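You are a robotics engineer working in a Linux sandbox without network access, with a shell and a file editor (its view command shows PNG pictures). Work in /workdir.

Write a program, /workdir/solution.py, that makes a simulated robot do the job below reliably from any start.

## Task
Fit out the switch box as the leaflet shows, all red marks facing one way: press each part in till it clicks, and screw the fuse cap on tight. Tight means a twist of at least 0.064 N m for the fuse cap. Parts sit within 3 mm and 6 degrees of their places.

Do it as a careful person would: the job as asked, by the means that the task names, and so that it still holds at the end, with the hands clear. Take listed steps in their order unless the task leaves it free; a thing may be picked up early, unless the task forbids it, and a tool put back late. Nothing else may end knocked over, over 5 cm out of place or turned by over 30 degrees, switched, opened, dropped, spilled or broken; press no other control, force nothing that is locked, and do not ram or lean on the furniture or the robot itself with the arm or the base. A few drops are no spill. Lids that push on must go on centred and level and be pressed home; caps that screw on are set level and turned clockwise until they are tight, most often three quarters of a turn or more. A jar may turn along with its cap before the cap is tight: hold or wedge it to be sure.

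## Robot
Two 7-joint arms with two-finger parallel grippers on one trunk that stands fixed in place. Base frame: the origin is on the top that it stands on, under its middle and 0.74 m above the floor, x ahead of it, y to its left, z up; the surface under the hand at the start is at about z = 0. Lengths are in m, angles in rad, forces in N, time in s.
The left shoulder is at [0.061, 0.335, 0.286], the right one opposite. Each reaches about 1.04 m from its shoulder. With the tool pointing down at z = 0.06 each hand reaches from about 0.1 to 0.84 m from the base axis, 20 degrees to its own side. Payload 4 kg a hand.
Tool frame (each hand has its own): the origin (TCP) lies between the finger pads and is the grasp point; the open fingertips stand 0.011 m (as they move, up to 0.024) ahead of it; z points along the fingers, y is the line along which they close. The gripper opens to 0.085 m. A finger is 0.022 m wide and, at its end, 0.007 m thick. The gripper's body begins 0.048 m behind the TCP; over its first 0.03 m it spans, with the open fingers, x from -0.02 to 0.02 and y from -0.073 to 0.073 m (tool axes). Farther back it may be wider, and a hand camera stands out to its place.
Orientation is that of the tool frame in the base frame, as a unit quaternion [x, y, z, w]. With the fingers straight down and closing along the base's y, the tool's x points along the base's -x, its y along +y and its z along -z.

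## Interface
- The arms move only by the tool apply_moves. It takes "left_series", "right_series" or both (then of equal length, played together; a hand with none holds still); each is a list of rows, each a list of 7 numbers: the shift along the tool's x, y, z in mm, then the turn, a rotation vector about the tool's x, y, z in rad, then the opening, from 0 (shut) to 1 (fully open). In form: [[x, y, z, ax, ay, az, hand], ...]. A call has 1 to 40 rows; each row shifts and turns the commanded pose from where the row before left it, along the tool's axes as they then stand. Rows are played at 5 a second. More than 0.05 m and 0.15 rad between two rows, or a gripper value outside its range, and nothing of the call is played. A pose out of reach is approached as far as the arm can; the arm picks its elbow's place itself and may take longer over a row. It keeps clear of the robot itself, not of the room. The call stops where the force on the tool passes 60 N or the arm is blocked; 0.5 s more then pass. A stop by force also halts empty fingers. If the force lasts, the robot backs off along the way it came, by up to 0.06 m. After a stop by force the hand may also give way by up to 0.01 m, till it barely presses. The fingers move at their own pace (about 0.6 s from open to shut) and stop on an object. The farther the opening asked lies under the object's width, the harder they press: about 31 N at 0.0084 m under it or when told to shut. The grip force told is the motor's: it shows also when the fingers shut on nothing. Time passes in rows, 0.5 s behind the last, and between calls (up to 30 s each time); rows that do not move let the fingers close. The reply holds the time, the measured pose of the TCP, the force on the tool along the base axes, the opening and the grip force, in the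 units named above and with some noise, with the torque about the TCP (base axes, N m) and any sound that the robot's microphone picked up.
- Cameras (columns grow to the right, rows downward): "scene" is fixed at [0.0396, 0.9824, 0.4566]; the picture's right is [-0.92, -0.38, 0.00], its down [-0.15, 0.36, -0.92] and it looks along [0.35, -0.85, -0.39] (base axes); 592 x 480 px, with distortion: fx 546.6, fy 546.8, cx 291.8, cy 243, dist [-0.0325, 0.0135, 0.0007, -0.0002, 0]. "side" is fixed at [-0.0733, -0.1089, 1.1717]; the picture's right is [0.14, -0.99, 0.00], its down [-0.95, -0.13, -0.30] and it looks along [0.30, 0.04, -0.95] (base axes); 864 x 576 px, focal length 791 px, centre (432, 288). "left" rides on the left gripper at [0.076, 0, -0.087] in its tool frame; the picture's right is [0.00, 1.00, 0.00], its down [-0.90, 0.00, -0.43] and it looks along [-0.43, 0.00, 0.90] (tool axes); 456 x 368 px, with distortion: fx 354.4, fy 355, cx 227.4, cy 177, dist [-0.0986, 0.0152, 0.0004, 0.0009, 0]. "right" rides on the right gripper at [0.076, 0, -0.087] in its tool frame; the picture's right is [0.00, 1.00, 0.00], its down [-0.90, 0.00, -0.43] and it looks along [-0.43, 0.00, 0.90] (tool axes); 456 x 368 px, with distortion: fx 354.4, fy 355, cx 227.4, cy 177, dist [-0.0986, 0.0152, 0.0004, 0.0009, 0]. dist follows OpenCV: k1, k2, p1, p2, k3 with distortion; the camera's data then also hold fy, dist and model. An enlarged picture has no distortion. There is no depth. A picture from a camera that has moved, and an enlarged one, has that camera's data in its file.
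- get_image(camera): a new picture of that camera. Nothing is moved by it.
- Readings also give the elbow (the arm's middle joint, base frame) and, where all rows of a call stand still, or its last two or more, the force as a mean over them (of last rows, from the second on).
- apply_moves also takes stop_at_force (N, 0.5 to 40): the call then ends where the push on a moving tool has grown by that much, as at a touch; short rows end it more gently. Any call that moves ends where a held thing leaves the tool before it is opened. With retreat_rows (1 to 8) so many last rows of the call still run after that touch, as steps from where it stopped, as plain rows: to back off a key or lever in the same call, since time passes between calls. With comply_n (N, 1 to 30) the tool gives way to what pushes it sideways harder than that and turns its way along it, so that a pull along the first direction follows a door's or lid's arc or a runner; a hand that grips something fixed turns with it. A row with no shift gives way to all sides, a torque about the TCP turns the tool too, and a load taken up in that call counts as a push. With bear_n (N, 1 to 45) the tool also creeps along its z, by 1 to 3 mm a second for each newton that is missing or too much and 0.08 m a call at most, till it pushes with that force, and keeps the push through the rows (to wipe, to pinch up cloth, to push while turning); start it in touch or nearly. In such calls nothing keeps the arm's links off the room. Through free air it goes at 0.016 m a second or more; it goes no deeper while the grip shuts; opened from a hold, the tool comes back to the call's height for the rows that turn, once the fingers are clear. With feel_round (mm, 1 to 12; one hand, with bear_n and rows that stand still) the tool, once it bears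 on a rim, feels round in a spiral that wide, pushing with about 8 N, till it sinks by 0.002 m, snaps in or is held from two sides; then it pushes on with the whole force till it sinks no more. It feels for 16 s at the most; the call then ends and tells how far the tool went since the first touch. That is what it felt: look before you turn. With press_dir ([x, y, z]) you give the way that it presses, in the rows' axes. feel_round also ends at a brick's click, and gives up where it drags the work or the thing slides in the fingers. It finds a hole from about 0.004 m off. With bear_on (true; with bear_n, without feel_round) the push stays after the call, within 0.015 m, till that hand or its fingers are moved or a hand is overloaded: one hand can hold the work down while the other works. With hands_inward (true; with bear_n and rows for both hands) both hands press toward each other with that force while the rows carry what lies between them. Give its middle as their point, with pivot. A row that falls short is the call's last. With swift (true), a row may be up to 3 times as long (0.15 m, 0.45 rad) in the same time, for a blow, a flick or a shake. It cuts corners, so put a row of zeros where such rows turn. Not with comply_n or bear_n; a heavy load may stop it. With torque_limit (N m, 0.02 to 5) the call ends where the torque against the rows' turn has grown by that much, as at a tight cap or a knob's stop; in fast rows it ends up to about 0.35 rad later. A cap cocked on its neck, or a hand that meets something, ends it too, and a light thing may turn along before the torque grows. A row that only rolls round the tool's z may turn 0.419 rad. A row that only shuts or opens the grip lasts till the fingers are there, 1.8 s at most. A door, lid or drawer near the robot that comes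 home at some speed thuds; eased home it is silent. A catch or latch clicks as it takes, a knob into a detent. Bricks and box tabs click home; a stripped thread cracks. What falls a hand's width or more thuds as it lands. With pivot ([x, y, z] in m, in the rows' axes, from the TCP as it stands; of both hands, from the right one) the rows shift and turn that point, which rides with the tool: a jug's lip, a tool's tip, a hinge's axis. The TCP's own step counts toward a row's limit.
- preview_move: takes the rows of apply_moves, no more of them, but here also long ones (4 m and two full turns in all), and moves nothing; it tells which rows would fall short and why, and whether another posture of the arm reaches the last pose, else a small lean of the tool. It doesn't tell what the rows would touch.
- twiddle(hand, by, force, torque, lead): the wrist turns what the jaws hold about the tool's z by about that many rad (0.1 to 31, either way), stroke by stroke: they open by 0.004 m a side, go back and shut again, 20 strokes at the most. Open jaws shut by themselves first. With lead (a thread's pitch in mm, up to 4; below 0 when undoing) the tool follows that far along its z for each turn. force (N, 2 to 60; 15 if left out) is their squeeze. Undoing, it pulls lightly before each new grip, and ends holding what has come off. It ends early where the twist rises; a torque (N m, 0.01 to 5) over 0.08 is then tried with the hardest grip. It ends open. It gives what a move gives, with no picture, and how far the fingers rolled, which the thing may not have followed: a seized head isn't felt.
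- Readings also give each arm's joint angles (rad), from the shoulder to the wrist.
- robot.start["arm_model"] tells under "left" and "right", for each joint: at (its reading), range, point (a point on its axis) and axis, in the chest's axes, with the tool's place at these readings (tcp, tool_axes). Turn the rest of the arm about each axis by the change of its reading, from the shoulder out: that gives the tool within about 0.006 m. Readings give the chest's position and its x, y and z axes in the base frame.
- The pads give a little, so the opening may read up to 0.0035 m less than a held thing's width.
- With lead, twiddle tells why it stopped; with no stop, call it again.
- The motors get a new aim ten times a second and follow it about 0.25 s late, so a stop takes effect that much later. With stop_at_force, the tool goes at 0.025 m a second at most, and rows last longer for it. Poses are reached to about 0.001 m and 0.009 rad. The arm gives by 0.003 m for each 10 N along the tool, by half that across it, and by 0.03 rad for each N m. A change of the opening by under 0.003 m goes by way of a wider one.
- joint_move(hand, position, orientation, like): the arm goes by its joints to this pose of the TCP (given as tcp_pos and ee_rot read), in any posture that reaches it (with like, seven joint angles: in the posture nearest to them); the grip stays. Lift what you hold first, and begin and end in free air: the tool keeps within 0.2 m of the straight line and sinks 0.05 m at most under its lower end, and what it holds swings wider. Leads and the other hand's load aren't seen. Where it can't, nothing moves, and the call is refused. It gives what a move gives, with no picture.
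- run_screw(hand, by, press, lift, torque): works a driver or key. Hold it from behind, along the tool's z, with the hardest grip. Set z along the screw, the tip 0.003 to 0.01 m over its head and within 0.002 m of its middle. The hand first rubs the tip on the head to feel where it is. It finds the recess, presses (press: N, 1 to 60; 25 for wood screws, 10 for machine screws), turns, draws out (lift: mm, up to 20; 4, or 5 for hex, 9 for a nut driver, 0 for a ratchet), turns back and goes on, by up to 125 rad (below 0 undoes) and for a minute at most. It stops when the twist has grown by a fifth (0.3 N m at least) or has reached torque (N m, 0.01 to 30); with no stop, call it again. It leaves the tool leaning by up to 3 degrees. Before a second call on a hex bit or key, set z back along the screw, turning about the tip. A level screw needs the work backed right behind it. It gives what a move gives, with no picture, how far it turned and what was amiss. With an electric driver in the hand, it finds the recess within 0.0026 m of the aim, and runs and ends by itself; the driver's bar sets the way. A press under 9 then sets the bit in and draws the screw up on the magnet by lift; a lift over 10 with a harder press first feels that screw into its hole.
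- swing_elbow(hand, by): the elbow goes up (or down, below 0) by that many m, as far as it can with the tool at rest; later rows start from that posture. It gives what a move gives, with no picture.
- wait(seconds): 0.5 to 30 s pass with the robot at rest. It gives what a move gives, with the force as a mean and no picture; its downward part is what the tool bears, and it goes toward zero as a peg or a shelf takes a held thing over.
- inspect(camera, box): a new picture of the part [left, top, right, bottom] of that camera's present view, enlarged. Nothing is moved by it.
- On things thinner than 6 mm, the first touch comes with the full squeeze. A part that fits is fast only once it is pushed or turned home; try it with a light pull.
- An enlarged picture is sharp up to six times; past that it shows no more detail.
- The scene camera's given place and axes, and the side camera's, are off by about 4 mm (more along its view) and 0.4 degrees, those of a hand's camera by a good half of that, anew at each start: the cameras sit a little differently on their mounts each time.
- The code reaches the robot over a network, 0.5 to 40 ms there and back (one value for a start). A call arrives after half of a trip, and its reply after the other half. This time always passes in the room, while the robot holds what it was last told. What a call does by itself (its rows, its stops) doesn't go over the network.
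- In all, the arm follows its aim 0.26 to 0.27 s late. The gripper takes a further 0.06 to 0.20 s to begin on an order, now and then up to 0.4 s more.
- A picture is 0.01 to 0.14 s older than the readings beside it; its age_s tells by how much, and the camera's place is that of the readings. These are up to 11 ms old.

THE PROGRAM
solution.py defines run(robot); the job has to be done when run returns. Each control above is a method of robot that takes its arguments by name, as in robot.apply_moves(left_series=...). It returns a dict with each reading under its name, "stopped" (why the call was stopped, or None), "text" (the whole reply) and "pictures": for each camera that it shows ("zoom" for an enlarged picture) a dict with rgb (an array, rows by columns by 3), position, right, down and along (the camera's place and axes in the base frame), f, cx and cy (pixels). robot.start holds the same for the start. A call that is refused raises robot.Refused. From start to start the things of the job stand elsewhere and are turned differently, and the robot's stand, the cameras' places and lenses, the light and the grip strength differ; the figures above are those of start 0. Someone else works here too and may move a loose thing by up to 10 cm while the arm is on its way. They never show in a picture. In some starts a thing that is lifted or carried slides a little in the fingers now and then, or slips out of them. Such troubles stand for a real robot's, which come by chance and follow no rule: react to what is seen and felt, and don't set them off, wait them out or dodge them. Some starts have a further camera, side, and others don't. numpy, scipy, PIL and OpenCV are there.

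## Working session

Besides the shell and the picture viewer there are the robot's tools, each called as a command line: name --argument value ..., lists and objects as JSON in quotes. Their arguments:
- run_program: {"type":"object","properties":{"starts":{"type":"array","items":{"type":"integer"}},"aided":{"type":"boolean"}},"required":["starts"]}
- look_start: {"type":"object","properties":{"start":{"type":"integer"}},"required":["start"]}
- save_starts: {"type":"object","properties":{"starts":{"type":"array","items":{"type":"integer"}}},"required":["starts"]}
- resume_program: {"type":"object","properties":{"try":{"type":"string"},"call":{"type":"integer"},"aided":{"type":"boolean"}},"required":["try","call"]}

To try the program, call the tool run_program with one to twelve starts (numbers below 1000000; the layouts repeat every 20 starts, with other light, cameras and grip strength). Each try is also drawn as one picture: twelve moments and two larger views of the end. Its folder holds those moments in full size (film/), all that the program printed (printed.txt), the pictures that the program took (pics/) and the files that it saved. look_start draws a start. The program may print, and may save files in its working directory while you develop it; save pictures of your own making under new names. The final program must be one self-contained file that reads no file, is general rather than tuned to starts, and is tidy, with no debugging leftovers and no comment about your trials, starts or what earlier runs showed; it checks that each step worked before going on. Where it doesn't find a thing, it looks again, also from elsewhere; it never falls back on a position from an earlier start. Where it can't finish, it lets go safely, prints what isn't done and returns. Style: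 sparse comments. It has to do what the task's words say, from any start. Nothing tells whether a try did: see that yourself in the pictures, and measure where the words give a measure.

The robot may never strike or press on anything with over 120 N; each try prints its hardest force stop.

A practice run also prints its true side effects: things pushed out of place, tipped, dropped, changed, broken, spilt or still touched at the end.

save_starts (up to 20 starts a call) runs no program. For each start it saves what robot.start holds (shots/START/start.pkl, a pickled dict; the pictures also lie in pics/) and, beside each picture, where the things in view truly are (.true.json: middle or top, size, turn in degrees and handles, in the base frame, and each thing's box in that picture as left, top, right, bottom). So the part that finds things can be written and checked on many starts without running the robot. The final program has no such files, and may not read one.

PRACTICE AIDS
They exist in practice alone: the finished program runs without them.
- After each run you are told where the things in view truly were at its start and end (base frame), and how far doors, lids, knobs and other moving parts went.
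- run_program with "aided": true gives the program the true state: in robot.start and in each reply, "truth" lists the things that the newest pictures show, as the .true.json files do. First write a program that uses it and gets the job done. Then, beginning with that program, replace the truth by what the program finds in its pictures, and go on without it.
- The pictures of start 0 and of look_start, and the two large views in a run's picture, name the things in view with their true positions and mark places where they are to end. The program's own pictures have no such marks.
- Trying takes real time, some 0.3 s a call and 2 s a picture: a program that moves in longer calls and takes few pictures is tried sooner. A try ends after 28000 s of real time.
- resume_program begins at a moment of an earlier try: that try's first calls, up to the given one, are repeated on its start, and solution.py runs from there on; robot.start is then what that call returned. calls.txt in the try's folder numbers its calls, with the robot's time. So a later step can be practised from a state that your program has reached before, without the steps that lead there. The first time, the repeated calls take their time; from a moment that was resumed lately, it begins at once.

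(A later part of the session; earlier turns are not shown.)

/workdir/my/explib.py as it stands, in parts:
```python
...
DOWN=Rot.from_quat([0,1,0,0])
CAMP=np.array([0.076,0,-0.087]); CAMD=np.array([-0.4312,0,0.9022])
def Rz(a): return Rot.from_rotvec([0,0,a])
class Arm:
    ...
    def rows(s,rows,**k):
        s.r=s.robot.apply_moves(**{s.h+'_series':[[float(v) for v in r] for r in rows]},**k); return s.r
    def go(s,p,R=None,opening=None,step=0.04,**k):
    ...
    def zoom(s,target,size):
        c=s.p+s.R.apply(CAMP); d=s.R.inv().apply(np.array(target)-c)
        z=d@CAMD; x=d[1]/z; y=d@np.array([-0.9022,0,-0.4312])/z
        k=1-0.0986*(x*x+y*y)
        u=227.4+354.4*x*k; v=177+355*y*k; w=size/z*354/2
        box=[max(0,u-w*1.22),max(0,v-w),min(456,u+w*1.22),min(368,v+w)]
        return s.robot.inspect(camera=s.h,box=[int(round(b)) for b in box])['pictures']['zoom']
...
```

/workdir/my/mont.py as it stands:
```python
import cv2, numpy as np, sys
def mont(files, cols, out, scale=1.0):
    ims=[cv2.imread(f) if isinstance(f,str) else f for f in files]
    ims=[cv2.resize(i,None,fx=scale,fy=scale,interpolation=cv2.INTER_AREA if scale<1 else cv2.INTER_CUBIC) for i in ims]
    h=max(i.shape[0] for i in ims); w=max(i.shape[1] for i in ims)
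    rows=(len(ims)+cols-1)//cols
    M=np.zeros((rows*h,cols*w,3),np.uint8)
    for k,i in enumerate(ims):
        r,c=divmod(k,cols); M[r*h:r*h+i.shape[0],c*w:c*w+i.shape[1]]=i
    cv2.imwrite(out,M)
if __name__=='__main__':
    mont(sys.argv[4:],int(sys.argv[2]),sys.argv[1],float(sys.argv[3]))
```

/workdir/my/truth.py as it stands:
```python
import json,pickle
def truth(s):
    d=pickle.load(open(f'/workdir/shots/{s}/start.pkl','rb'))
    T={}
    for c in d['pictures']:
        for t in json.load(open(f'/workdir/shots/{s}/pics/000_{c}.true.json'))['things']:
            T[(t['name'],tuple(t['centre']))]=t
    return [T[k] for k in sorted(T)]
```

View /workdir/my/m1.png

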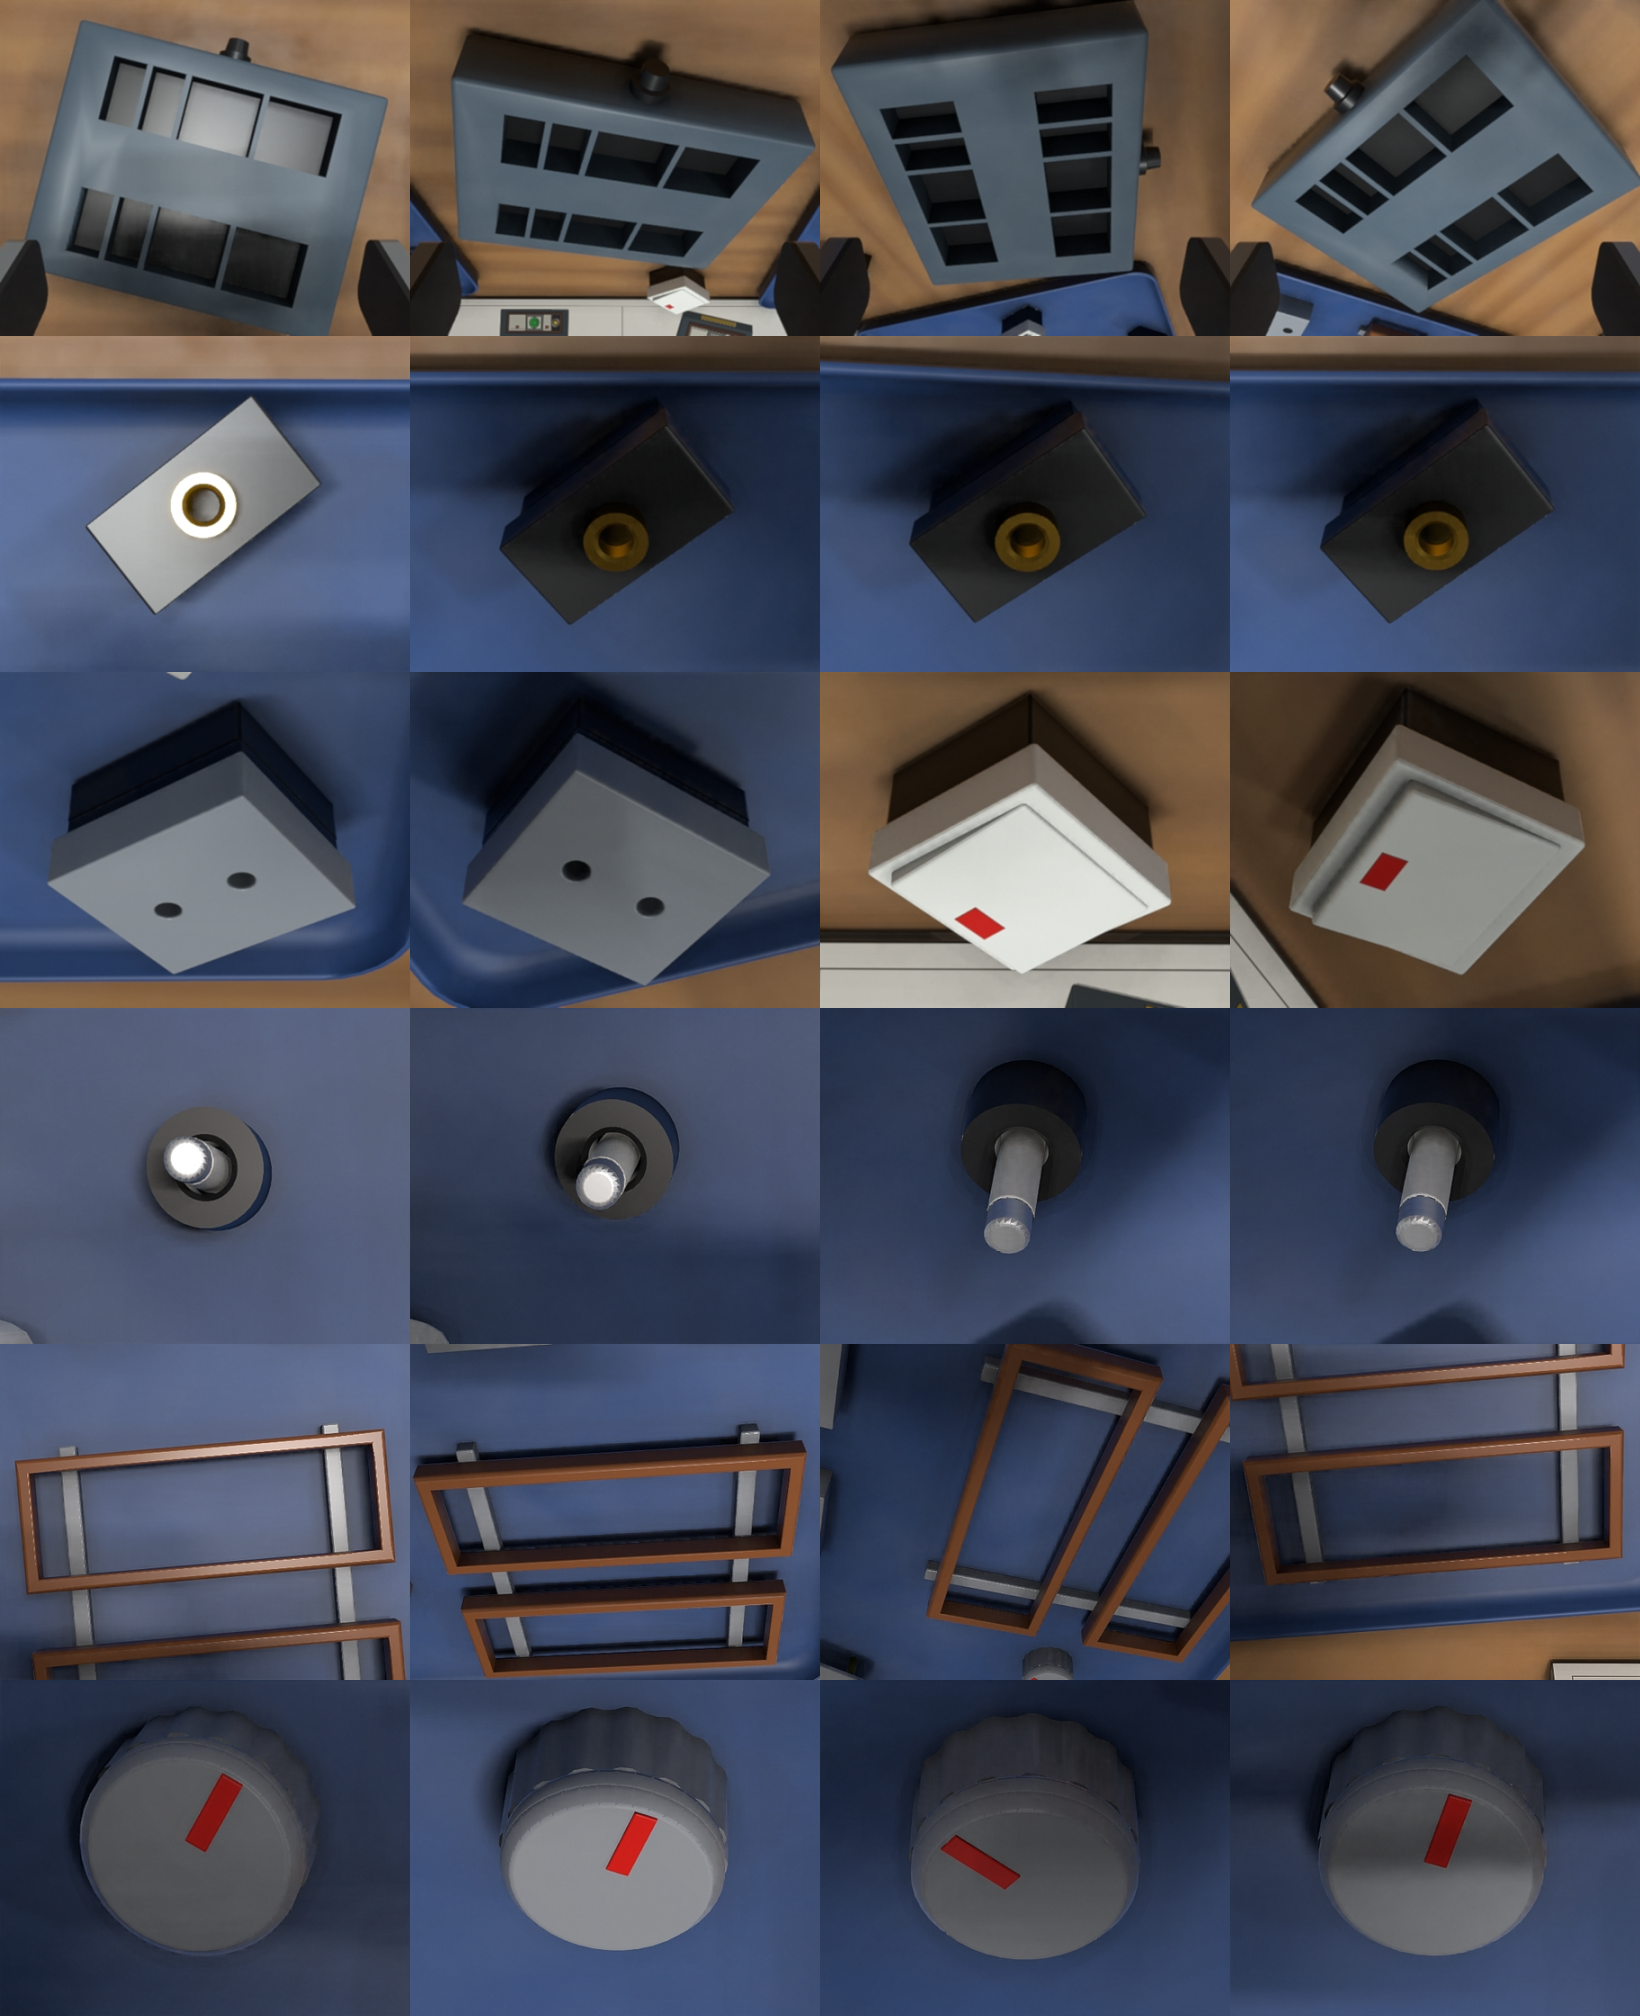

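```bash
mkdir -p /workdir/src; cd /workdir
cat > src/kin.py <<'E'
import numpy as np
from scipy.spatial.transform import Rotation as Rot


def rot(axis, angle):
    return Rot.from_rotvec(np.multiply.outer(angle, axis)).as_matrix()


def pose(R=None, p=(0, 0, 0)):
    T = np.eye(4)
    T[:3, 3] = p
    if R is not None:
        T[:3, :3] = R
    return T


class Chain:
    """Kinematics of one arm, for many postures at once."""

    def __init__(self, model, chest):
        self.range = np.array(model['range'])
        self.axis, self.point = np.array(model['axis'], float), np.array(model['point']) + chest
        self.axis /= np.linalg.norm(self.axis, axis=1)[:, None]
        self.tool = pose(Rot.from_matrix(np.array(model['tool_axes']).T).as_matrix(), np.array(model['tcp']) + chest)
        links = self.links(-np.array([model['at']]))[0]
        self.point = np.einsum('jab,jb->ja', links[:, :3, :3], self.point) + links[:, :3, 3]
        self.axis = np.einsum('jab,jb->ja', links[:, :3, :3], self.axis)
        self.tool = links[6] @ self.tool
        self.sign = np.sign(self.axis[:, 1] + self.axis[:, 2])
        self.shoulder = np.r_[self.point[0, :2], self.point[1, 2]]
        self.upper, self.fore, self.hand = np.diff([*self.point[[1, 3, 5], 2], self.tool[2, 3]])

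    def links(self, q):
        out, T = np.empty((len(q), 7, 4, 4)), np.eye(4)
        for j in range(7):
            E = np.tile(np.eye(4), (len(q), 1, 1))
            E[:, :3, :3] = rot(self.axis[j], q[:, j])
            E[:, :3, 3] = self.point[j] - E[:, :3, :3] @ self.point[j]
            out[:, j] = T = T @ E
        return out

    def solve(self, T):
        """Elbow-up postures for tool poses T, and which of them are valid."""
        Y, Z = np.eye(3)[1:]
        w = T[:, :3, 3] - self.hand * T[:, :3, 2] - self.shoulder
        d = np.linalg.norm(w, axis=1)
        a, b = self.upper, self.fore
        q = np.zeros((len(T), 7))
        q[:, 0] = np.arctan2(w[:, 1], w[:, 0])
        q[:, 3] = np.arccos(np.clip((d * d - a * a - b * b) / (2 * a * b), -0.9, 0.99))
        q[:, 1] = np.arccos(w[:, 2] / d) - np.arctan2(b * np.sin(q[:, 3]), a + b * np.cos(q[:, 3]))
        W = (rot(Z, q[:, 0]) @ rot(Y, q[:, 1] + q[:, 3])).transpose(0, 2, 1) @ T[:, :3, :3] @ self.tool[:3, :3].T
        q[:, 4] = np.arctan(W[:, 1, 2] / (W[:, 0, 2] + 1e-12))
        W = rot(Z, -q[:, 4]) @ W
        q[:, 5] = np.arctan2(W[:, 0, 2], W[:, 2, 2])
        q[:, 6] = np.arctan2(W[:, 1, 0], W[:, 1, 1])
        q *= self.sign
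        for _ in range(5):
            L = self.links(q)
            now = L[:, 6] @ self.tool
            err = np.c_[T[:, :3, 3] - now[:, :3, 3],
                        0.3 * Rot.from_matrix(T[:, :3, :3] @ now[:, :3, :3].transpose(0, 2, 1)).as_rotvec()]
            ax = np.einsum('njab,jb->nja', L[:, :, :3, :3], self.axis)
            pt = np.einsum('njab,jb->nja', L[:, :, :3, :3], self.point) + L[:, :, :3, 3]
            J = np.concatenate([np.cross(ax, now[:, None, :3, 3] - pt), 0.3 * ax], 2)
            q += (J @ np.linalg.solve(J.transpose(0, 2, 1) @ J + 1e-5 * np.eye(6), err[..., None]))[..., 0]
        q[:, 6] = (q[:, 6] + np.pi) % (2 * np.pi) - np.pi
        ok = (np.linalg.norm(err, axis=1) < 1e-3) & (q > self.range[:, 0] + 0.04).all(1) & (q < self.range[:, 1] - 0.04).all(1)
        return q, ok
E
python3 - <<'E'
import sys,pickle,time; sys.path.insert(0,'src')
from kin import *
np.set_printoptions(precision=4,suppress=True,linewidth=150)
for s in (0,7):
  d=pickle.load(open(f'shots/{s}/start.pkl','rb'))
  for h in ('left','right'):
    c=Chain(d['arm_model'][h],np.array(d['chest position']))
    print(c.point.T,c.sign,c.upper,c.fore,c.hand,c.tool[:3].ravel())
    D=np.diag([-1.,1,-1])
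    T=np.array([pose(D,[0.35,y,0.03]) for y in (-0.3,0,0.3)])
    print(*c.solve(T))
t=time.time(); c.solve(np.tile(T,(100,1,1))); print(time.time()-t)
E
cat > my/exp2.py <<'E'
def jm(A,ch,p,R):
    q,ok=ch.solve(pose(R.as_matrix(),p)[None])
    if not ok[0]: print('no ik',np.round(p,2)); return False
    t0=A.r['t']; q0=A.q; w=time.time()
    try:
        A.r=A.robot.joint_move(hand=A.h,position=[float(v) for v in p],orientation=[float(v) for v in R.as_quat()],like=[float(v) for v in q[0]])
    except A.robot.Refused as e:
        print('refused',e); return False
    print('jm dq',np.abs(q[0]-q0).max().round(2),'qerr',(A.q-q[0]).round(2),'dt',round(A.r['t']-t0,1),'real',round(time.time()-w,1),'perr',((A.p-p)*1000).round(1),'rerr',((R.inv()*A.R).as_rotvec()*1000).round(1),A.r['stopped'])
    return True
def run(robot):
    np.set_printoptions(precision=4,suppress=True,linewidth=170)
    T=robot.start['truth']
    L=Arm(robot,'left'); A=Arm(robot,'right')
    ch={h:Chain(robot.start['arm_model'][h],np.array(robot.start['chest position'])) for h in ('left','right')}
    jm(L,ch['left'],[0.3,0.45,0.25],DOWN)
    print(L.r['text'][:200])
    jm(A,ch['right'],[0.38,-0.25,0.25],DOWN)
    p0=A.p; R0=A.R
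    for row in ([0]*6,[0]*6,[0.2,0,0,0,0,0],[0.2,0,0,0,0,0],[0,0.3,0,0,0,0],[0,-0.3,0,0,0,0],[0,0,1,0,0,0],[0,0,0,0,0,0.003],[0,0,0,0.003,0,0],[0,0,40,0,0,0],[0]*6,[0]*6,[30,0,0,0,0,0],[0]*6,[0]*6):
        A.rows([row+[1]]); print(row,A.r['t'],(R0.inv().apply(A.p-p0)*1000).round(1),((R0.inv()*A.R).as_rotvec()*1000).round(1),A.F,A.q.round(2))
    data=[]
    for t in T:
        c=np.array(t['centre'])
        if t['name'] not in ('fuse cap','three-pin adaptor','plug-in night lamp','cartridge fuse'): continue
        size={'cartridge fuse':0.06,'fuse cap':0.04}.get(t['name'],0.09)
        for yaw,tilt in ((np.pi,0.2),(np.pi,0.75),(2.0,0.7),(-2.2,0.6),(-1.3,0.8)):
            R=Rz(yaw)*Rot.from_rotvec([0,-tilt,0])*DOWN
            if jm(A,ch['right'],c-R.apply(CAMD*0.25+CAMP),R):
                data.append((t,A.h,A.zoom(c,size)))
    pickle.dump(data,open('data.pkl','wb'))
E
cat src/kin.py my/explib.py my/exp2.py > solution.py
```

```text
[[0.06   0.06   0.0599 0.0601 0.06   0.06   0.06  ]
 [0.33   0.3354 0.3418 0.3354 0.329  0.3289 0.3286]
 [0.1576 0.2859 0.4963 0.7067 0.9151 1.021  1.1885]] [-1.  1.  1.  1.  1.  1.  1.] 0.42080825158175683 0.31431036986061345 0.3094999884521836 [-1.     -0.0003  0.0001  0.0601  0.0003 -1.     -0.      0.3286  0.0001 -0.      1.      1.3305]
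[[ 1.1374  1.2106  0.0001  0.6661  0.0001  1.2648  2.0043]
 [ 0.8465  0.7056 -0.0001  1.8783  0.0003  0.5576  2.2948]
 [ 0.0979  0.5469 -0.0004  2.3615  0.0013  0.2331  3.0422]] [ True  True False]
[[ 0.06    0.06    0.06    0.0599  0.0599  0.0599  0.0599]
 [-0.33   -0.3354 -0.3418 -0.3354 -0.329  -0.3289 -0.3287]
 [ 0.1576  0.2859  0.4963  0.7067  0.9151  1.0211  1.1886]] [ 1.  1. -1.  1. -1.  1. -1.] 0.42078735877144385 0.31440993436092624 0.30950002891464723 [-1.     -0.0001  0.      0.0599  0.0001 -1.      0.0001 -0.3286  0.      0.0001  1.      1.3306]
[[ 0.0985  0.5469 -0.0004  2.3613  0.0011  0.2334  3.0417]
 [ 0.8468  0.7057 -0.0002  1.8781  0.0003  0.5577  2.2943]
 [ 1.1375  1.2106 -0.      0.6667  0.      1.2643  2.0039]] [False  True  True]
[[0.0601 0.0601 0.06   0.06   0.0601 0.0601 0.0601]
 [0.3299 0.3353 0.3417 0.3352 0.3288 0.3287 0.3285]
 [0.1577 0.286  0.4964 0.7068 0.9153 1.0212 1.1886]] [-1.  1.  1.  1.  1.  1.  1.] 0.4208442862973148 0.3143371075764334 0.30950045855403685 [-1.     -0.     -0.0002  0.0601  0.     -1.     -0.      0.3286 -0.0002 -0.      1.      1.3307]
[[ 1.1375  1.2101 -0.0001  0.668   0.0002  1.2637  2.004 ]
 [ 0.8465  0.7059 -0.0004  1.8786  0.0005  0.5573  2.2944]
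 [ 0.0976  0.5474 -0.0005  2.3615  0.0013  0.2328  3.0423]] [ True  True False]
[[ 0.0601  0.0601  0.0601  0.0601  0.06    0.06    0.0601]
 [-0.3301 -0.3354 -0.3419 -0.3355 -0.3291 -0.3289 -0.3287]
 [ 0.1577  0.286   0.4964  0.7068  0.9153  1.0212  1.1887]] [ 1.  1. -1.  1. -1.  1. -1.] 0.4208086332663619 0.31435770816314546 0.30950002167460977 [-1.     -0.0001 -0.0001  0.0601  0.0001 -1.     -0.     -0.3287 -0.0001 -0.      1.      1.3307]
[[ 0.0983  0.5472 -0.0007  2.3615  0.0016  0.233   3.0413]
 [ 0.8468  0.706  -0.0005  1.8779  0.0006  0.5578  2.294 ]
 [ 1.1376  1.2112 -0.0002  0.6653  0.0002  1.2652  2.0039]] [False  True  True]
0.008679866790771484
```

run_program --starts '[4]' --aided true

```text
start 4: the program ran to its end; ended at 93 s after 57 calls; force stops 1, the hardest at 60 N; side effects: none; picture: runs/006_start4/film.png
truly, at the start (base frame, m): cartridge fuse middle [0.258, -0.355, 0.02], turned -85.0 degrees; switch box middle [0.269, 0.028, 0.021], turned 76.0 degrees; pilot lamp module middle [0.32, 0.357, 0.021], turned -32.0 degrees; narrow switch module middle [0.354, 0.235, 0.021], turned 116.0 degrees; three-pin socket module middle [0.413, 0.326, 0.019], turned 157.0 degrees; fan regulator module middle [0.371, 0.43, 0.025], turned -125.0 degrees; fuse holder module middle [0.24, 0.323, 0.022], turned 38.0 degrees; narrow switch module middle [0.674, 0.299, 0.017], turned 68.0 degrees; two-pin socket module middle [0.464, 0.44, 0.019], turned 124.0 degrees; wide switch module middle [0.471, 0.092, 0.017], turned -142.0 degrees; trim frame middle [0.358, -0.241, 0.016], turned -85.0 degrees; trim frame middle [0.443, -0.234, 0.016], turned -85.0 degrees; regulator knob middle [0.419, -0.36, 0.013], turned 71.0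 degrees; fuse cap middle [0.205, -0.156, 0.014], turned 88.0 degrees; three-pin adaptor middle [0.297, -0.404, 0.028], turned 74.0 degrees; plug-in night lamp middle [0.216, -0.396, 0.035], turned 99.0 degrees
truly, at the end (base frame, m): cartridge fuse middle [0.258, -0.355, 0.02], turned -85.0 degrees; switch box middle [0.269, 0.028, 0.021], turned 76.0 degrees; pilot lamp module middle [0.32, 0.357, 0.021], turned -32.0 degrees; narrow switch module middle [0.354, 0.235, 0.021], turned 116.0 degrees; three-pin socket module middle [0.413, 0.326, 0.019], turned 157.0 degrees; fan regulator module middle [0.371, 0.43, 0.025], turned -125.0 degrees; fuse holder module middle [0.24, 0.323, 0.022], turned 38.0 degrees; narrow switch module middle [0.674, 0.299, 0.017], turned 68.0 degrees; two-pin socket module middle [0.464, 0.44, 0.019], turned 124.0 degrees; wide switch module middle [0.471, 0.092, 0.017], turned -142.0 degrees; trim frame middle [0.358, -0.241, 0.016], turned -85.0 degrees; trim frame middle [0.443, -0.234, 0.016], turned -85.0 degrees; regulator knob middle [0.419, -0.36, 0.013], turned 71.0 degrees; fuse cap middle [0.205, -0.156, 0.014], turned 88.0 degrees; three-pin adaptor middle [0.297, -0.404, 0.028], turned 74.0 degrees; plug-in night lamp middle [0.216, -0.396, 0.035], turned 99.0 degrees
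11.7 -330.6] stopped (right hand): the force on the tool passed its limit at 60 N (the readings are from after the stop); the commanded pose is now the measured one
jm dq 1.0 qerr [-0.01  0.   -0.02 -0.    0.01  0.   -0.01] dt 3.3 real 2.7 perr [-0.1 -0.2 -0.3] rerr [ 0.2 -1.1 -1.7] None
jm dq 0.74 qerr [-0.02  0.   -0.03  0.    0.01  0.01 -0.02] dt 2.5 real 2.2 perr [ 0.3 -0.   0.1] rerr [-5.3 -0.8  0.5] None
jm dq 0.68 qerr [ 0.   -0.    0.01  0.   -0.01 -0.    0.01] dt 2.7 real 2.0 perr [ 0.4 -0.1 -0.1] rerr [6.4 1.7 3.4] None
jm dq 0.55 qerr [-0.01  0.   -0.01 -0.    0.01  0.   -0.01] dt 2.3 real 1.9 perr [ 0.2 -0.3 -0.1] rerr [-0.  -3.6 -0. ] None
jm dq 0.72 qerr [ 0.01  0.    0.01 -0.   -0.    0.01  0.  ] dt 2.6 real 2.7 perr [-0.1 -0.1 -0.3] rerr [-1.5 -2.1  1.9] None
jm dq 1.29 qerr [-0.01  0.   -0.02 -0.    0.01  0.   -0.01] dt 3.9 real 3.9 perr [-0.4  0.2 -0.2] rerr [-2.3 -2.2 -3.7] None
jm dq 0.56 qerr [-0.01  0.   -0.02  0.    0.02  0.   -0.02] dt 2.2 real 2.0 perr [-0.4 -0.3 -0.6] rerr [-4.8  0.2 -1.4] None
jm dq 1.66 qerr [ 0.01  0.    0.02  0.   -0.01 -0.    0.01] dt 4.9 real 5.0 perr [ 0.  -0.3 -0.3] rerr [ 2.  -0.3 -0.2] None
jm dq 0.64 qerr [ 0.01  0.    0.02 -0.   -0.01  0.    0.01] dt 2.5 real 2.5 perr [ 0.7 -0.1  0.2] rerr [-1.9 -1.7  0.7] None
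jm dq 0.65 qerr [ 0.33  0.06 -0.02 -0.11  0.14  0.08  0.15] dt 1.8 real 1.8 perr [37.8 63.  -4.5] rerr [-356.3  -18.  -447.5] stopped (right hand): the arm was blocked (forearm on something outside); the commanded pose is now the measured one
jm dq 0.81 qerr [-0.01  0.   -0.01 -0.    0.01  0.   -0.  ] dt 2.8 real 2.3 perr [ 0.2 -0.1 -0.1] rerr [ 0.2 -1.1 -1.7] None
jm dq 0.7 qerr [ 0.  0.  0. -0. -0.  0.  0.] dt 2.5 real 1.8 perr [ 0.1  0.5 -0.1] rerr [-0.5  0.9  1.5] None
jm dq 1.29 qerr [ 0.05  0.    0.05 -0.   -0.01  0.    0.02] dt 4.0 real 4.4 perr [0.3 0.2 0.5] rerr [-0.  -2.3 -0. ] None
jm dq 0.6 qerr [ 0.02 -0.    0.03  0.   -0.01 -0.    0.01] dt 2.3 real 1.8 perr [-0.  -0.1 -0.6] rerr [-1.1  0.9  2.6] None
jm dq 0.77 qerr [ 0.37  0.04 -0.01 -0.05  0.11  0.05  0.11] dt 1.9 real 1.8 perr [38.1 56.  -3.5] rerr [-355.   -21.7 -427.2] stopped (right hand): the arm was blocked (forearm on something outside); the commanded pose is now the measured one
jm dq 0.97 qerr [-0.01  0.   -0.01 -0.    0.    0.   -0.  ] dt 3.2 real 3.0 perr [ 0.   0.1 -0.1] rerr [2.7 0.1 0.4] None
jm dq 0.88 qerr [-0.02  0.   -0.03  0.    0.01  0.   -0.02] dt 2.9 real 3.1 perr [-0.3 -0.  -0.4] rerr [-4.8  0.2 -1.4] None
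```

```bash
cd /workdir; grep -v '^jm' runs/006_start4/printed.txt | cut -c1-170; head -3 runs/006_start4/printed.txt| cut -c1-200; grep -n '^jm' runs/006_start4/printed.txt | sed -n 2,5p | cut -c1-220;  python3 my/mont.py my/m1.png 5 0.8 $(ls runs/006_start4/pics/*zoom.png | sed -n '1,20p')
```

```text
t: 15.5
left_tcp_pos: [0.3006, 0.4497, 0.2507]
left_ee_rot: [0.003, 1.0, 0.0, -0.001]
left_contact_force: [-0.1, -1.5, 0.3]
left_ft_torque: [-0.05, -0.01, -0.02]
left_finger_gap: 0.0852
left_grasp_for
[0, 0, 0, 0, 0, 0] 21.8 [-0.   0.1 -0.2] [-0. -0. -2.] [ 0.5 -0.1  0. ] [ 0.3   0.12  0.06  1.93 -0.    1.09  2.9 ]
[0, 0, 0, 0, 0, 0] 22.6 [-0.   0.1 -0.2] [-0. -0. -2.] [-0.5  0.2 -0.4] [ 0.3   0.12  0.06  1.93 -0.    1.09  2.9 ]
[0.2, 0, 0, 0, 0, 0] 23.3 [-0.   0.1 -0.2] [-0. -0. -2.] [ 0.1 -0.3  0.2] [ 0.3   0.12  0.06  1.93 -0.    1.09  2.9 ]
[0.2, 0, 0, 0, 0, 0] 24.0 [-0.   0.1 -0.2] [-0. -0. -2.] [ 1.1 -0.7 -0.1] [ 0.3   0.12  0.06  1.93 -0.    1.09  2.9 ]
[0, 0.3, 0, 0, 0, 0] 24.8 [ 0.5  1.3 -0.2] [-0. -0. -2.] [0.1 0.4 0.7] [ 0.3   0.12  0.05  1.93 -0.    1.09  2.9 ]
[0, -0.3, 0, 0, 0, 0] 25.5 [ 1.3  0.1 -0.1] [-0. -0. -2.] [0.2 0.  0. ] [ 0.3   0.11  0.06  1.93 -0.    1.09  2.9 ]
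[0, 0, 1, 0, 0, 0] 26.2 [1.6 1.1 0.7] [-0. -0. -2.] [ 0.2 -0.2  0.5] [ 0.3   0.12  0.05  1.94 -0.    1.09  2.9 ]
[0, 0, 0, 0, 0, 0.003] 27.0 [1.5 1.1 0.6] [-0. -0. -2.] [-0.3 -0.5 -0.3] [ 0.3   0.12  0.05  1.94 -0.    1.09  2.9 ]
[0, 0, 0, 0.003, 0, 0] 27.7 [1.5 1.1 0.6] [-0. -0. -2.] [-0.3  0.6  0. ] [ 0.3   0.12  0.05  1.94 -0.    1.09  2.9 ]
[0, 0, 40, 0, 0, 0] 28.4 [ 1.4  1.4 41.9] [ 2. -0. -2.] [ 0.   0.2 -0.4] [ 0.23  0.18 -0.02  2.02  0.01  0.95  2.89]
[0, 0, 0, 0, 0, 0] 29.2 [ 1.4  1.4 41.8] [-0. -0. -2.] [ 0.1 -0.3 -0.5] [ 0.23  0.17 -0.02  2.02  0.01  0.95  2.89]
[0, 0, 0, 0, 0, 0] 29.9 [ 1.4  1.4 41.8] [-0. -0. -2.] [ 0.5  0.1 -0.6] [ 0.23  0.17 -0.02  2.02  0.01  0.95  2.89]
[30, 0, 0, 0, 0, 0] 30.6 [31.1  1.2 39.5] [ 2. -0. -0.] [-0.4 -0.8 -0.4] [ 0.24  0.11 -0.03  2.09  0.01  0.94  2.86]
[0, 0, 0, 0, 0, 0] 31.4 [30.7  1.3 39.4] [ 2.  2. -0.] [-0.4  1.  -0.4] [ 0.24  0.11 -0.03  2.09  0.01  0.94  2.86]
[0, 0, 0, 0, 0, 0] 32.1 [30.7  1.3 39.5] [ 2.  2. -0.] [ 0.7  0.  -0.1] [ 0.24  0.11 -0.03  2.09  0.01  0.94  2.86]
jm dq 5.14 qerr [ 0.11 -0.    0.11 -0.    0.    0.01 -0.  ] dt 15.5 real 12.0 perr [ 0.6 -0.3  0.7] rerr [0. 2. 6.] None
t: 15.5
left_tcp_pos: [0.3006, 0.4497, 0.2507]
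9:jm dq 1.9 qerr [ 0.05 -0.    0.05  0.   -0.   -0.    0.  ] dt 21.1 real 5.4 perr [ 0.1 -0.1 -0.1] rerr [ 2. -4.  2.] None
25:jm dq 2.79 qerr [-0. -0. -0. -0.  0. -0.  0.] dt 8.7 real 6.3 perr [ 0.5 -0.1  0.2] rerr [ 1.6  3.6 -4.2] None
26:jm dq 0.6 qerr [ 0.01 -0.    0.02  0.   -0.01 -0.    0.01] dt 2.4 real 1.8 perr [0.4 0.2 0.1] rerr [-0.   0.9 -0. ] None
27:jm dq 0.72 qerr [ 0.27  0.05  0.01 -0.1   0.1   0.08  0.1 ] dt 1.9 real 1.6 perr [24.2 33.  -3.3] rerr [-273.6  -11.7 -330.6] stopped (right hand): the force on the tool passed its limit at 60 N (the readings are from
```

View /workdir/my/m1.png

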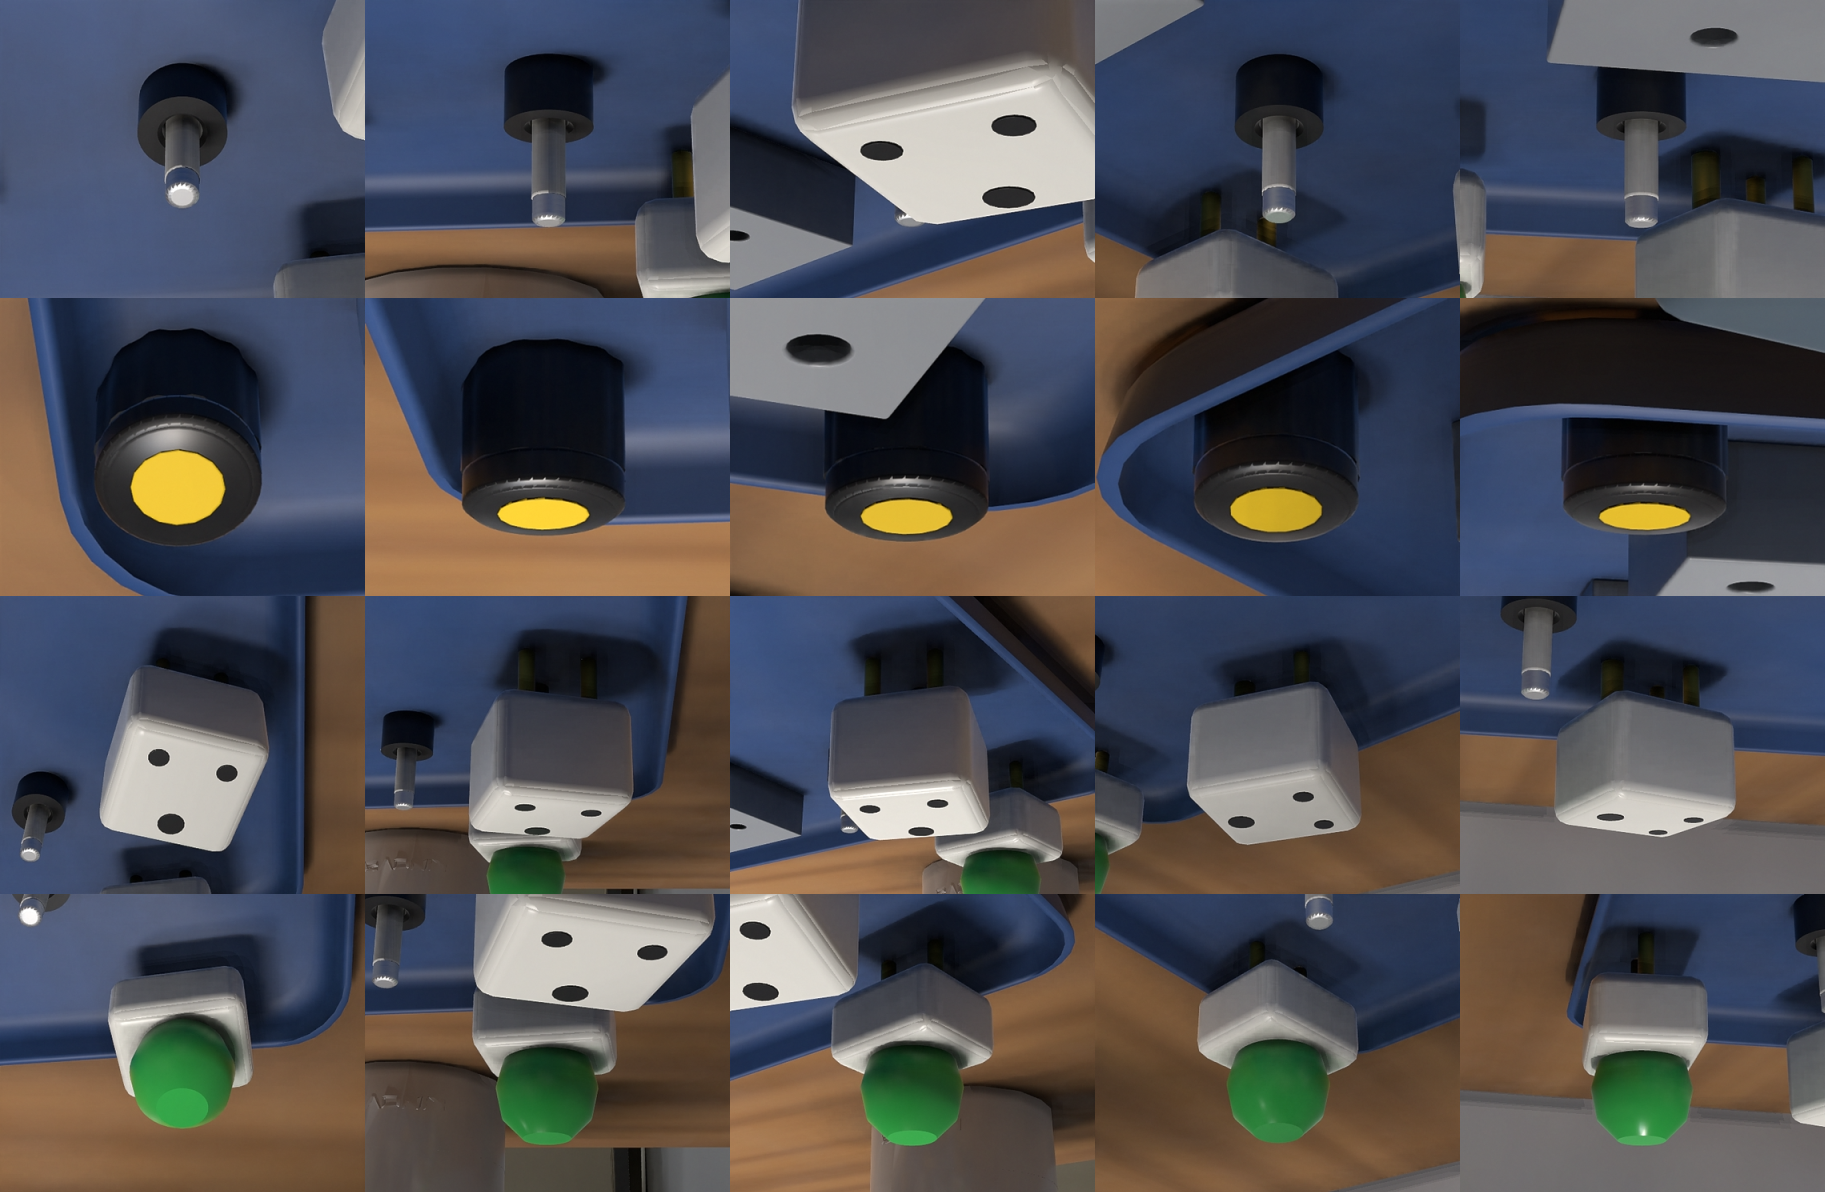

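```bash
cd /workdir; python3 - <<'E'
s=open('my/exp2.py').read()
s=s[:s.index('def run')]+'''def run(robot):
    np.set_printoptions(precision=2,suppress=True,linewidth=170)
    A=Arm(robot,'left')
    ch={h:Chain(robot.start['arm_model'][h],np.array(robot.start['chest position'])) for h in ('left','right')}
    P=np.array([0.36,0.0,0.13]); R0=Rz(0.8)*DOWN
    jm(A,ch['left'],P,R0)
    cum=np.zeros(3)
    def mv(d,n=1,pad=0,**k):
        nonlocal cum
        d=np.array(d,float); cum+=d
        t=A.r['t']
        A.rows([list(d/n)+[0,0,0,1]]*n+[[0]*6+[1]]*pad,**k)
        print(d,n,pad,'dt',round(A.r['t']-t,1),'err',(R0.inv().apply(A.p-P)*1000-cum).round(1),((R0.inv()*A.R).as_rotvec()*1000).round(0),'q3',A.q[2])
    for d in ([20,0,0],[-20,0,0],[0,20,0],[0,-20,0],[0,0,20],[0,0,-20],[0,0,20],[0,0,-20]): mv(d,2)
    for d in ([0,0,20],[0,0,-20],[0,0,20],[0,0,-20]): mv(d,8)
    for i in range(5): mv([0.3,0,0])
    for i in range(5): mv([-0.3,0,0])
    for i in range(4): mv([0,0.3,0],1,3)
    for i in range(4): mv([0,-0.3,0],1,3)
    for d in ([0,0,10],[0,0,-10]): mv(d,2,stop_at_force=5)
    print('closed loop')
    rng=np.random.default_rng(0)
    for k in range(6):
        tgt=P+rng.uniform(-0.004,0.004,3); out=[]
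        for i in range(6):
            e=R0.inv().apply(tgt-A.p)*1000
            A.rows([list(e*(1 if i==0 else 0.7))+[0,0,0,1]])
            out.append((R0.inv().apply(A.p-tgt)*1000).round(1))
        print(*out)
    for k in range(4): jm(A,ch['left'],P+rng.uniform(-0.002,0.002,3),R0)
    for p,yaw in (([0.45,0.4,0.15],0.8),([0.3,0.5,0.15],0.0),([0.3,-0.2,0.15],1.5),([0.4,0.0,0.15],2.9),([0.4,0.3,0.15],2.9),([0.3,-0.1,0.15],1.0)):
        t=A.r['t']; w=time.time(); A.go(p,Rz(yaw)*DOWN); print(p,yaw,A.q,ch['left'].solve(pose((Rz(yaw)*DOWN).as_matrix(),p)[None])[0][0],round(A.r['t']-t,1),round(time.time()-w,1))
    print(robot.preview_move(left_series=[[0,0,0,0,0,3,1],[-400,0,0,0,0,0,1]])['text'])
'''
open('my/exp3.py','w').write(s)
E
cat src/kin.py my/explib.py my/exp3.py > solution.py
```

```text
(no output)
```

run_program --starts '[0]'

```text
start 0: the program ran to its end; ended at 90 s after 80 calls; force stops 0; side effects: none; picture: runs/007_start0/film.png
truly, at the start (base frame, m): cartridge fuse middle [0.272, -0.378, 0.02], turned -89.0 degrees; switch box middle [0.361, -0.03, 0.021], turned -92.0 degrees; pilot lamp module middle [0.623, 0.242, 0.017], turned 92.0 degrees; narrow switch module middle [0.43, 0.408, 0.021], turned 12.0 degrees; three-pin socket module middle [0.401, 0.334, 0.019], turned 92.0 degrees; fan regulator module middle [0.306, 0.366, 0.025], turned -153.0 degrees; fuse holder module middle [0.491, 0.362, 0.022], turned -151.0 degrees; narrow switch module middle [0.257, 0.23, 0.021], turned -179.0 degrees; two-pin socket module middle [0.307, 0.522, 0.015], turned -49.0 degrees; wide switch module middle [0.196, -0.036, 0.017], turned -30.0 degrees; trim frame middle [0.38, -0.271, 0.016], turned -89.0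 degrees; trim frame middle [0.465, -0.27, 0.016], turned -89.0 degrees; regulator knob middle [0.425, -0.544, 0.009], turned 38.0 degrees; fuse cap middle [0.298, -0.439, 0.014], turned -72.0 degrees; three-pin adaptor middle [0.153, 0.09, 0.024], turned -30.0 degrees; plug-in night lamp middle [0.224, -0.288, 0.026], turned -93.0 degrees
truly, at the end (base frame, m): cartridge fuse middle [0.272, -0.378, 0.02], turned -89.0 degrees; switch box middle [0.361, -0.03, 0.021], turned -92.0 degrees; pilot lamp module middle [0.623, 0.242, 0.017], turned 92.0 degrees; narrow switch module middle [0.43, 0.408, 0.021], turned 12.0 degrees; three-pin socket module middle [0.401, 0.334, 0.019], turned 92.0 degrees; fan regulator module middle [0.306, 0.366, 0.025], turned -153.0 degrees; fuse holder module middle [0.491, 0.362, 0.022], turned -151.0 degrees; narrow switch module middle [0.257, 0.23, 0.021], turned -179.0 degrees; two-pin socket module middle [0.307, 0.522, 0.015], turned -49.0 degrees; wide switch module middle [0.196, -0.036, 0.017], turned -30.0 degrees; trim frame middle [0.38, -0.271, 0.016], turned -89.0 degrees; trim frame middle [0.465, -0.27, 0.016], turned -89.0 degrees; regulator knob middle [0.425, -0.544, 0.009], turned 38.0 degrees; fuse cap middle [0.298, -0.439, 0.014], turned -72.0 degrees; three-pin adaptor middle [0.153, 0.09, 0.024], turned -30.0 degrees; plug-in night lamp middle [0.224, -0.288, 0.026], turned -93.0 degrees
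 0.3 -1. ] [-2.  4.  3.] q3 -0.038
[0.  0.3 0. ] 1 3 dt 1.3 err [-0.   0.1  0.1] [-2.  4.  3.] q3 -0.04
[ 0.  -0.3  0. ] 1 3 dt 1.4 err [0.1 0.3 0.1] [-2.  4.  3.] q3 -0.04
[ 0.  -0.3  0. ] 1 3 dt 1.3 err [0.1 0.6 0.1] [-2.  4.  3.] q3 -0.04
[ 0.  -0.3  0. ] 1 3 dt 1.4 err [ 0.4 -0.3  0.2] [-2.  4.  3.] q3 -0.04
[ 0.  -0.3  0. ] 1 3 dt 1.3 err [-0.4 -0.3  0.3] [-2.  4.  3.] q3 -0.04
[ 0.  0. 10.] 2 0 dt 0.9 err [0.3 0.4 0.3] [-2.  4.  3.] q3 -0.009
[  0.   0. -10.] 2 0 dt 1.0 err [ 0.6 -0.7 -0.3] [0. 4. 3.] q3 -0.012
closed loop
[0.4 0.7 0.2] [-0.7  0.1  0.2] [-0.5  0.2  0.4] [-0.6  0.2  0.3] [ 0.1 -1.  -0.8] [-0.4  0.4  0.5]
[ 0.2 -0.  -0.5] [ 0.1 -0.3 -0.5] [ 0.  -0.3 -0.4] [ 0.  -0.3 -0.4] [ 0.  -0.3 -0.4] [-0.3  0.9  0.8]
[ 0.9 -0.8  0. ] [0.5 0.6 0. ] [ 0.6  0.4 -0.1] [-0.1 -0.6  0.2] [-0.4  0.1  0.2] [-0.3 -0.1  0.2]
[-0.1  0.5 -0.6] [ 0.3 -0.6  0.1] [-0.3  0.4  0.6] [-0.5  0.3 -0.7] [ 0.2 -0.7 -0.9] [ 0.3 -0.5  0.3]
[ 0.7  0.8 -0.1] [-0.4  0.3  0. ] [ 1.  -0.2  0.1] [-0.3  0.3  0.2] [ 0.2 -0.4  0.3] [-1.1  0.   0.4]
[ 0.4  0.2 -1.2] [-0.6 -0.3 -0.3] [0.4 0.  0.6] [-0.4 -0.3 -0.2] [ 0.2  1.2 -0.1] [-0.3 -0.  -0.2]
jm dq 0.02 qerr [-0.02  0.   -0.02 -0.    0.01  0.   -0.01] dt 0.8 real 0.6 perr [0.1 0.  0.1] rerr [-1.6  3.7  3.3] None
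jm dq 0.02 qerr [-0.02  0.   -0.02 -0.    0.01  0.   -0.01] dt 0.7 real 0.6 perr [ 0.5 -0.2 -0.2] rerr [-1.6  3.7  3.3] None
jm dq 0.02 qerr [-0.02  0.   -0.02 -0.    0.01  0.   -0.01] dt 0.8 real 0.7 perr [ 0.2  0.2 -0.3] rerr [-1.6  3.7  3.3] None
jm dq 0.02 qerr [-0.02  0.   -0.02 -0.    0.01  0.   -0.01] dt 0.8 real 0.6 perr [ 0.3 -0.3 -0.2] rerr [-1.6  3.7  3.3] None
[0.45, 0.4, 0.15] 0.8 [-0.13  0.4   0.06  1.92 -0.04  0.83  2.55] [-0.18  0.4   0.    1.91 -0.    0.82  2.52] 3.5 3.0
[0.3, 0.5, 0.15] 0.0 [-1.54  0.5  -1.23  2.2   0.63  0.86  3.06] [-0.62  0.21  0.    2.22 -0.    0.71 -2.52] 2.3 3.0
[0.3, -0.2, 0.15] 1.5 [ 0.89  0.83 -0.52  1.2   0.41  1.2   0.23] [1.14 0.77 0.   1.21 0.   1.15 0.5 ] 5.1 4.4
[0.4, 0.0, 0.15] 2.9 [ 0.64  0.56 -0.19  1.65  0.12  0.94 -0.63] [ 0.77  0.55  0.    1.65 -0.    0.94 -0.53] 3.6 3.4
[0.4, 0.3, 0.15] 2.9 [-0.02  0.3  -0.13  2.09  0.06  0.75  0.09] [ 0.08  0.3   0.    2.08 -0.    0.76  0.16] 2.1 1.7
[0.3, -0.1, 0.15] 1.0 [ 0.66  0.69 -0.66  1.55  0.46  1.06  0.7 ] [ 1.06  0.59  0.    1.58 -0.    0.97  1.08] 4.3 4.1
left hand would fall short: row 2 (row 2: joint 6, 7 at its end (1 is at the shoulder); short by 0.37 m and 0.0 rad; no clear posture reaches the last pose from here)
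```

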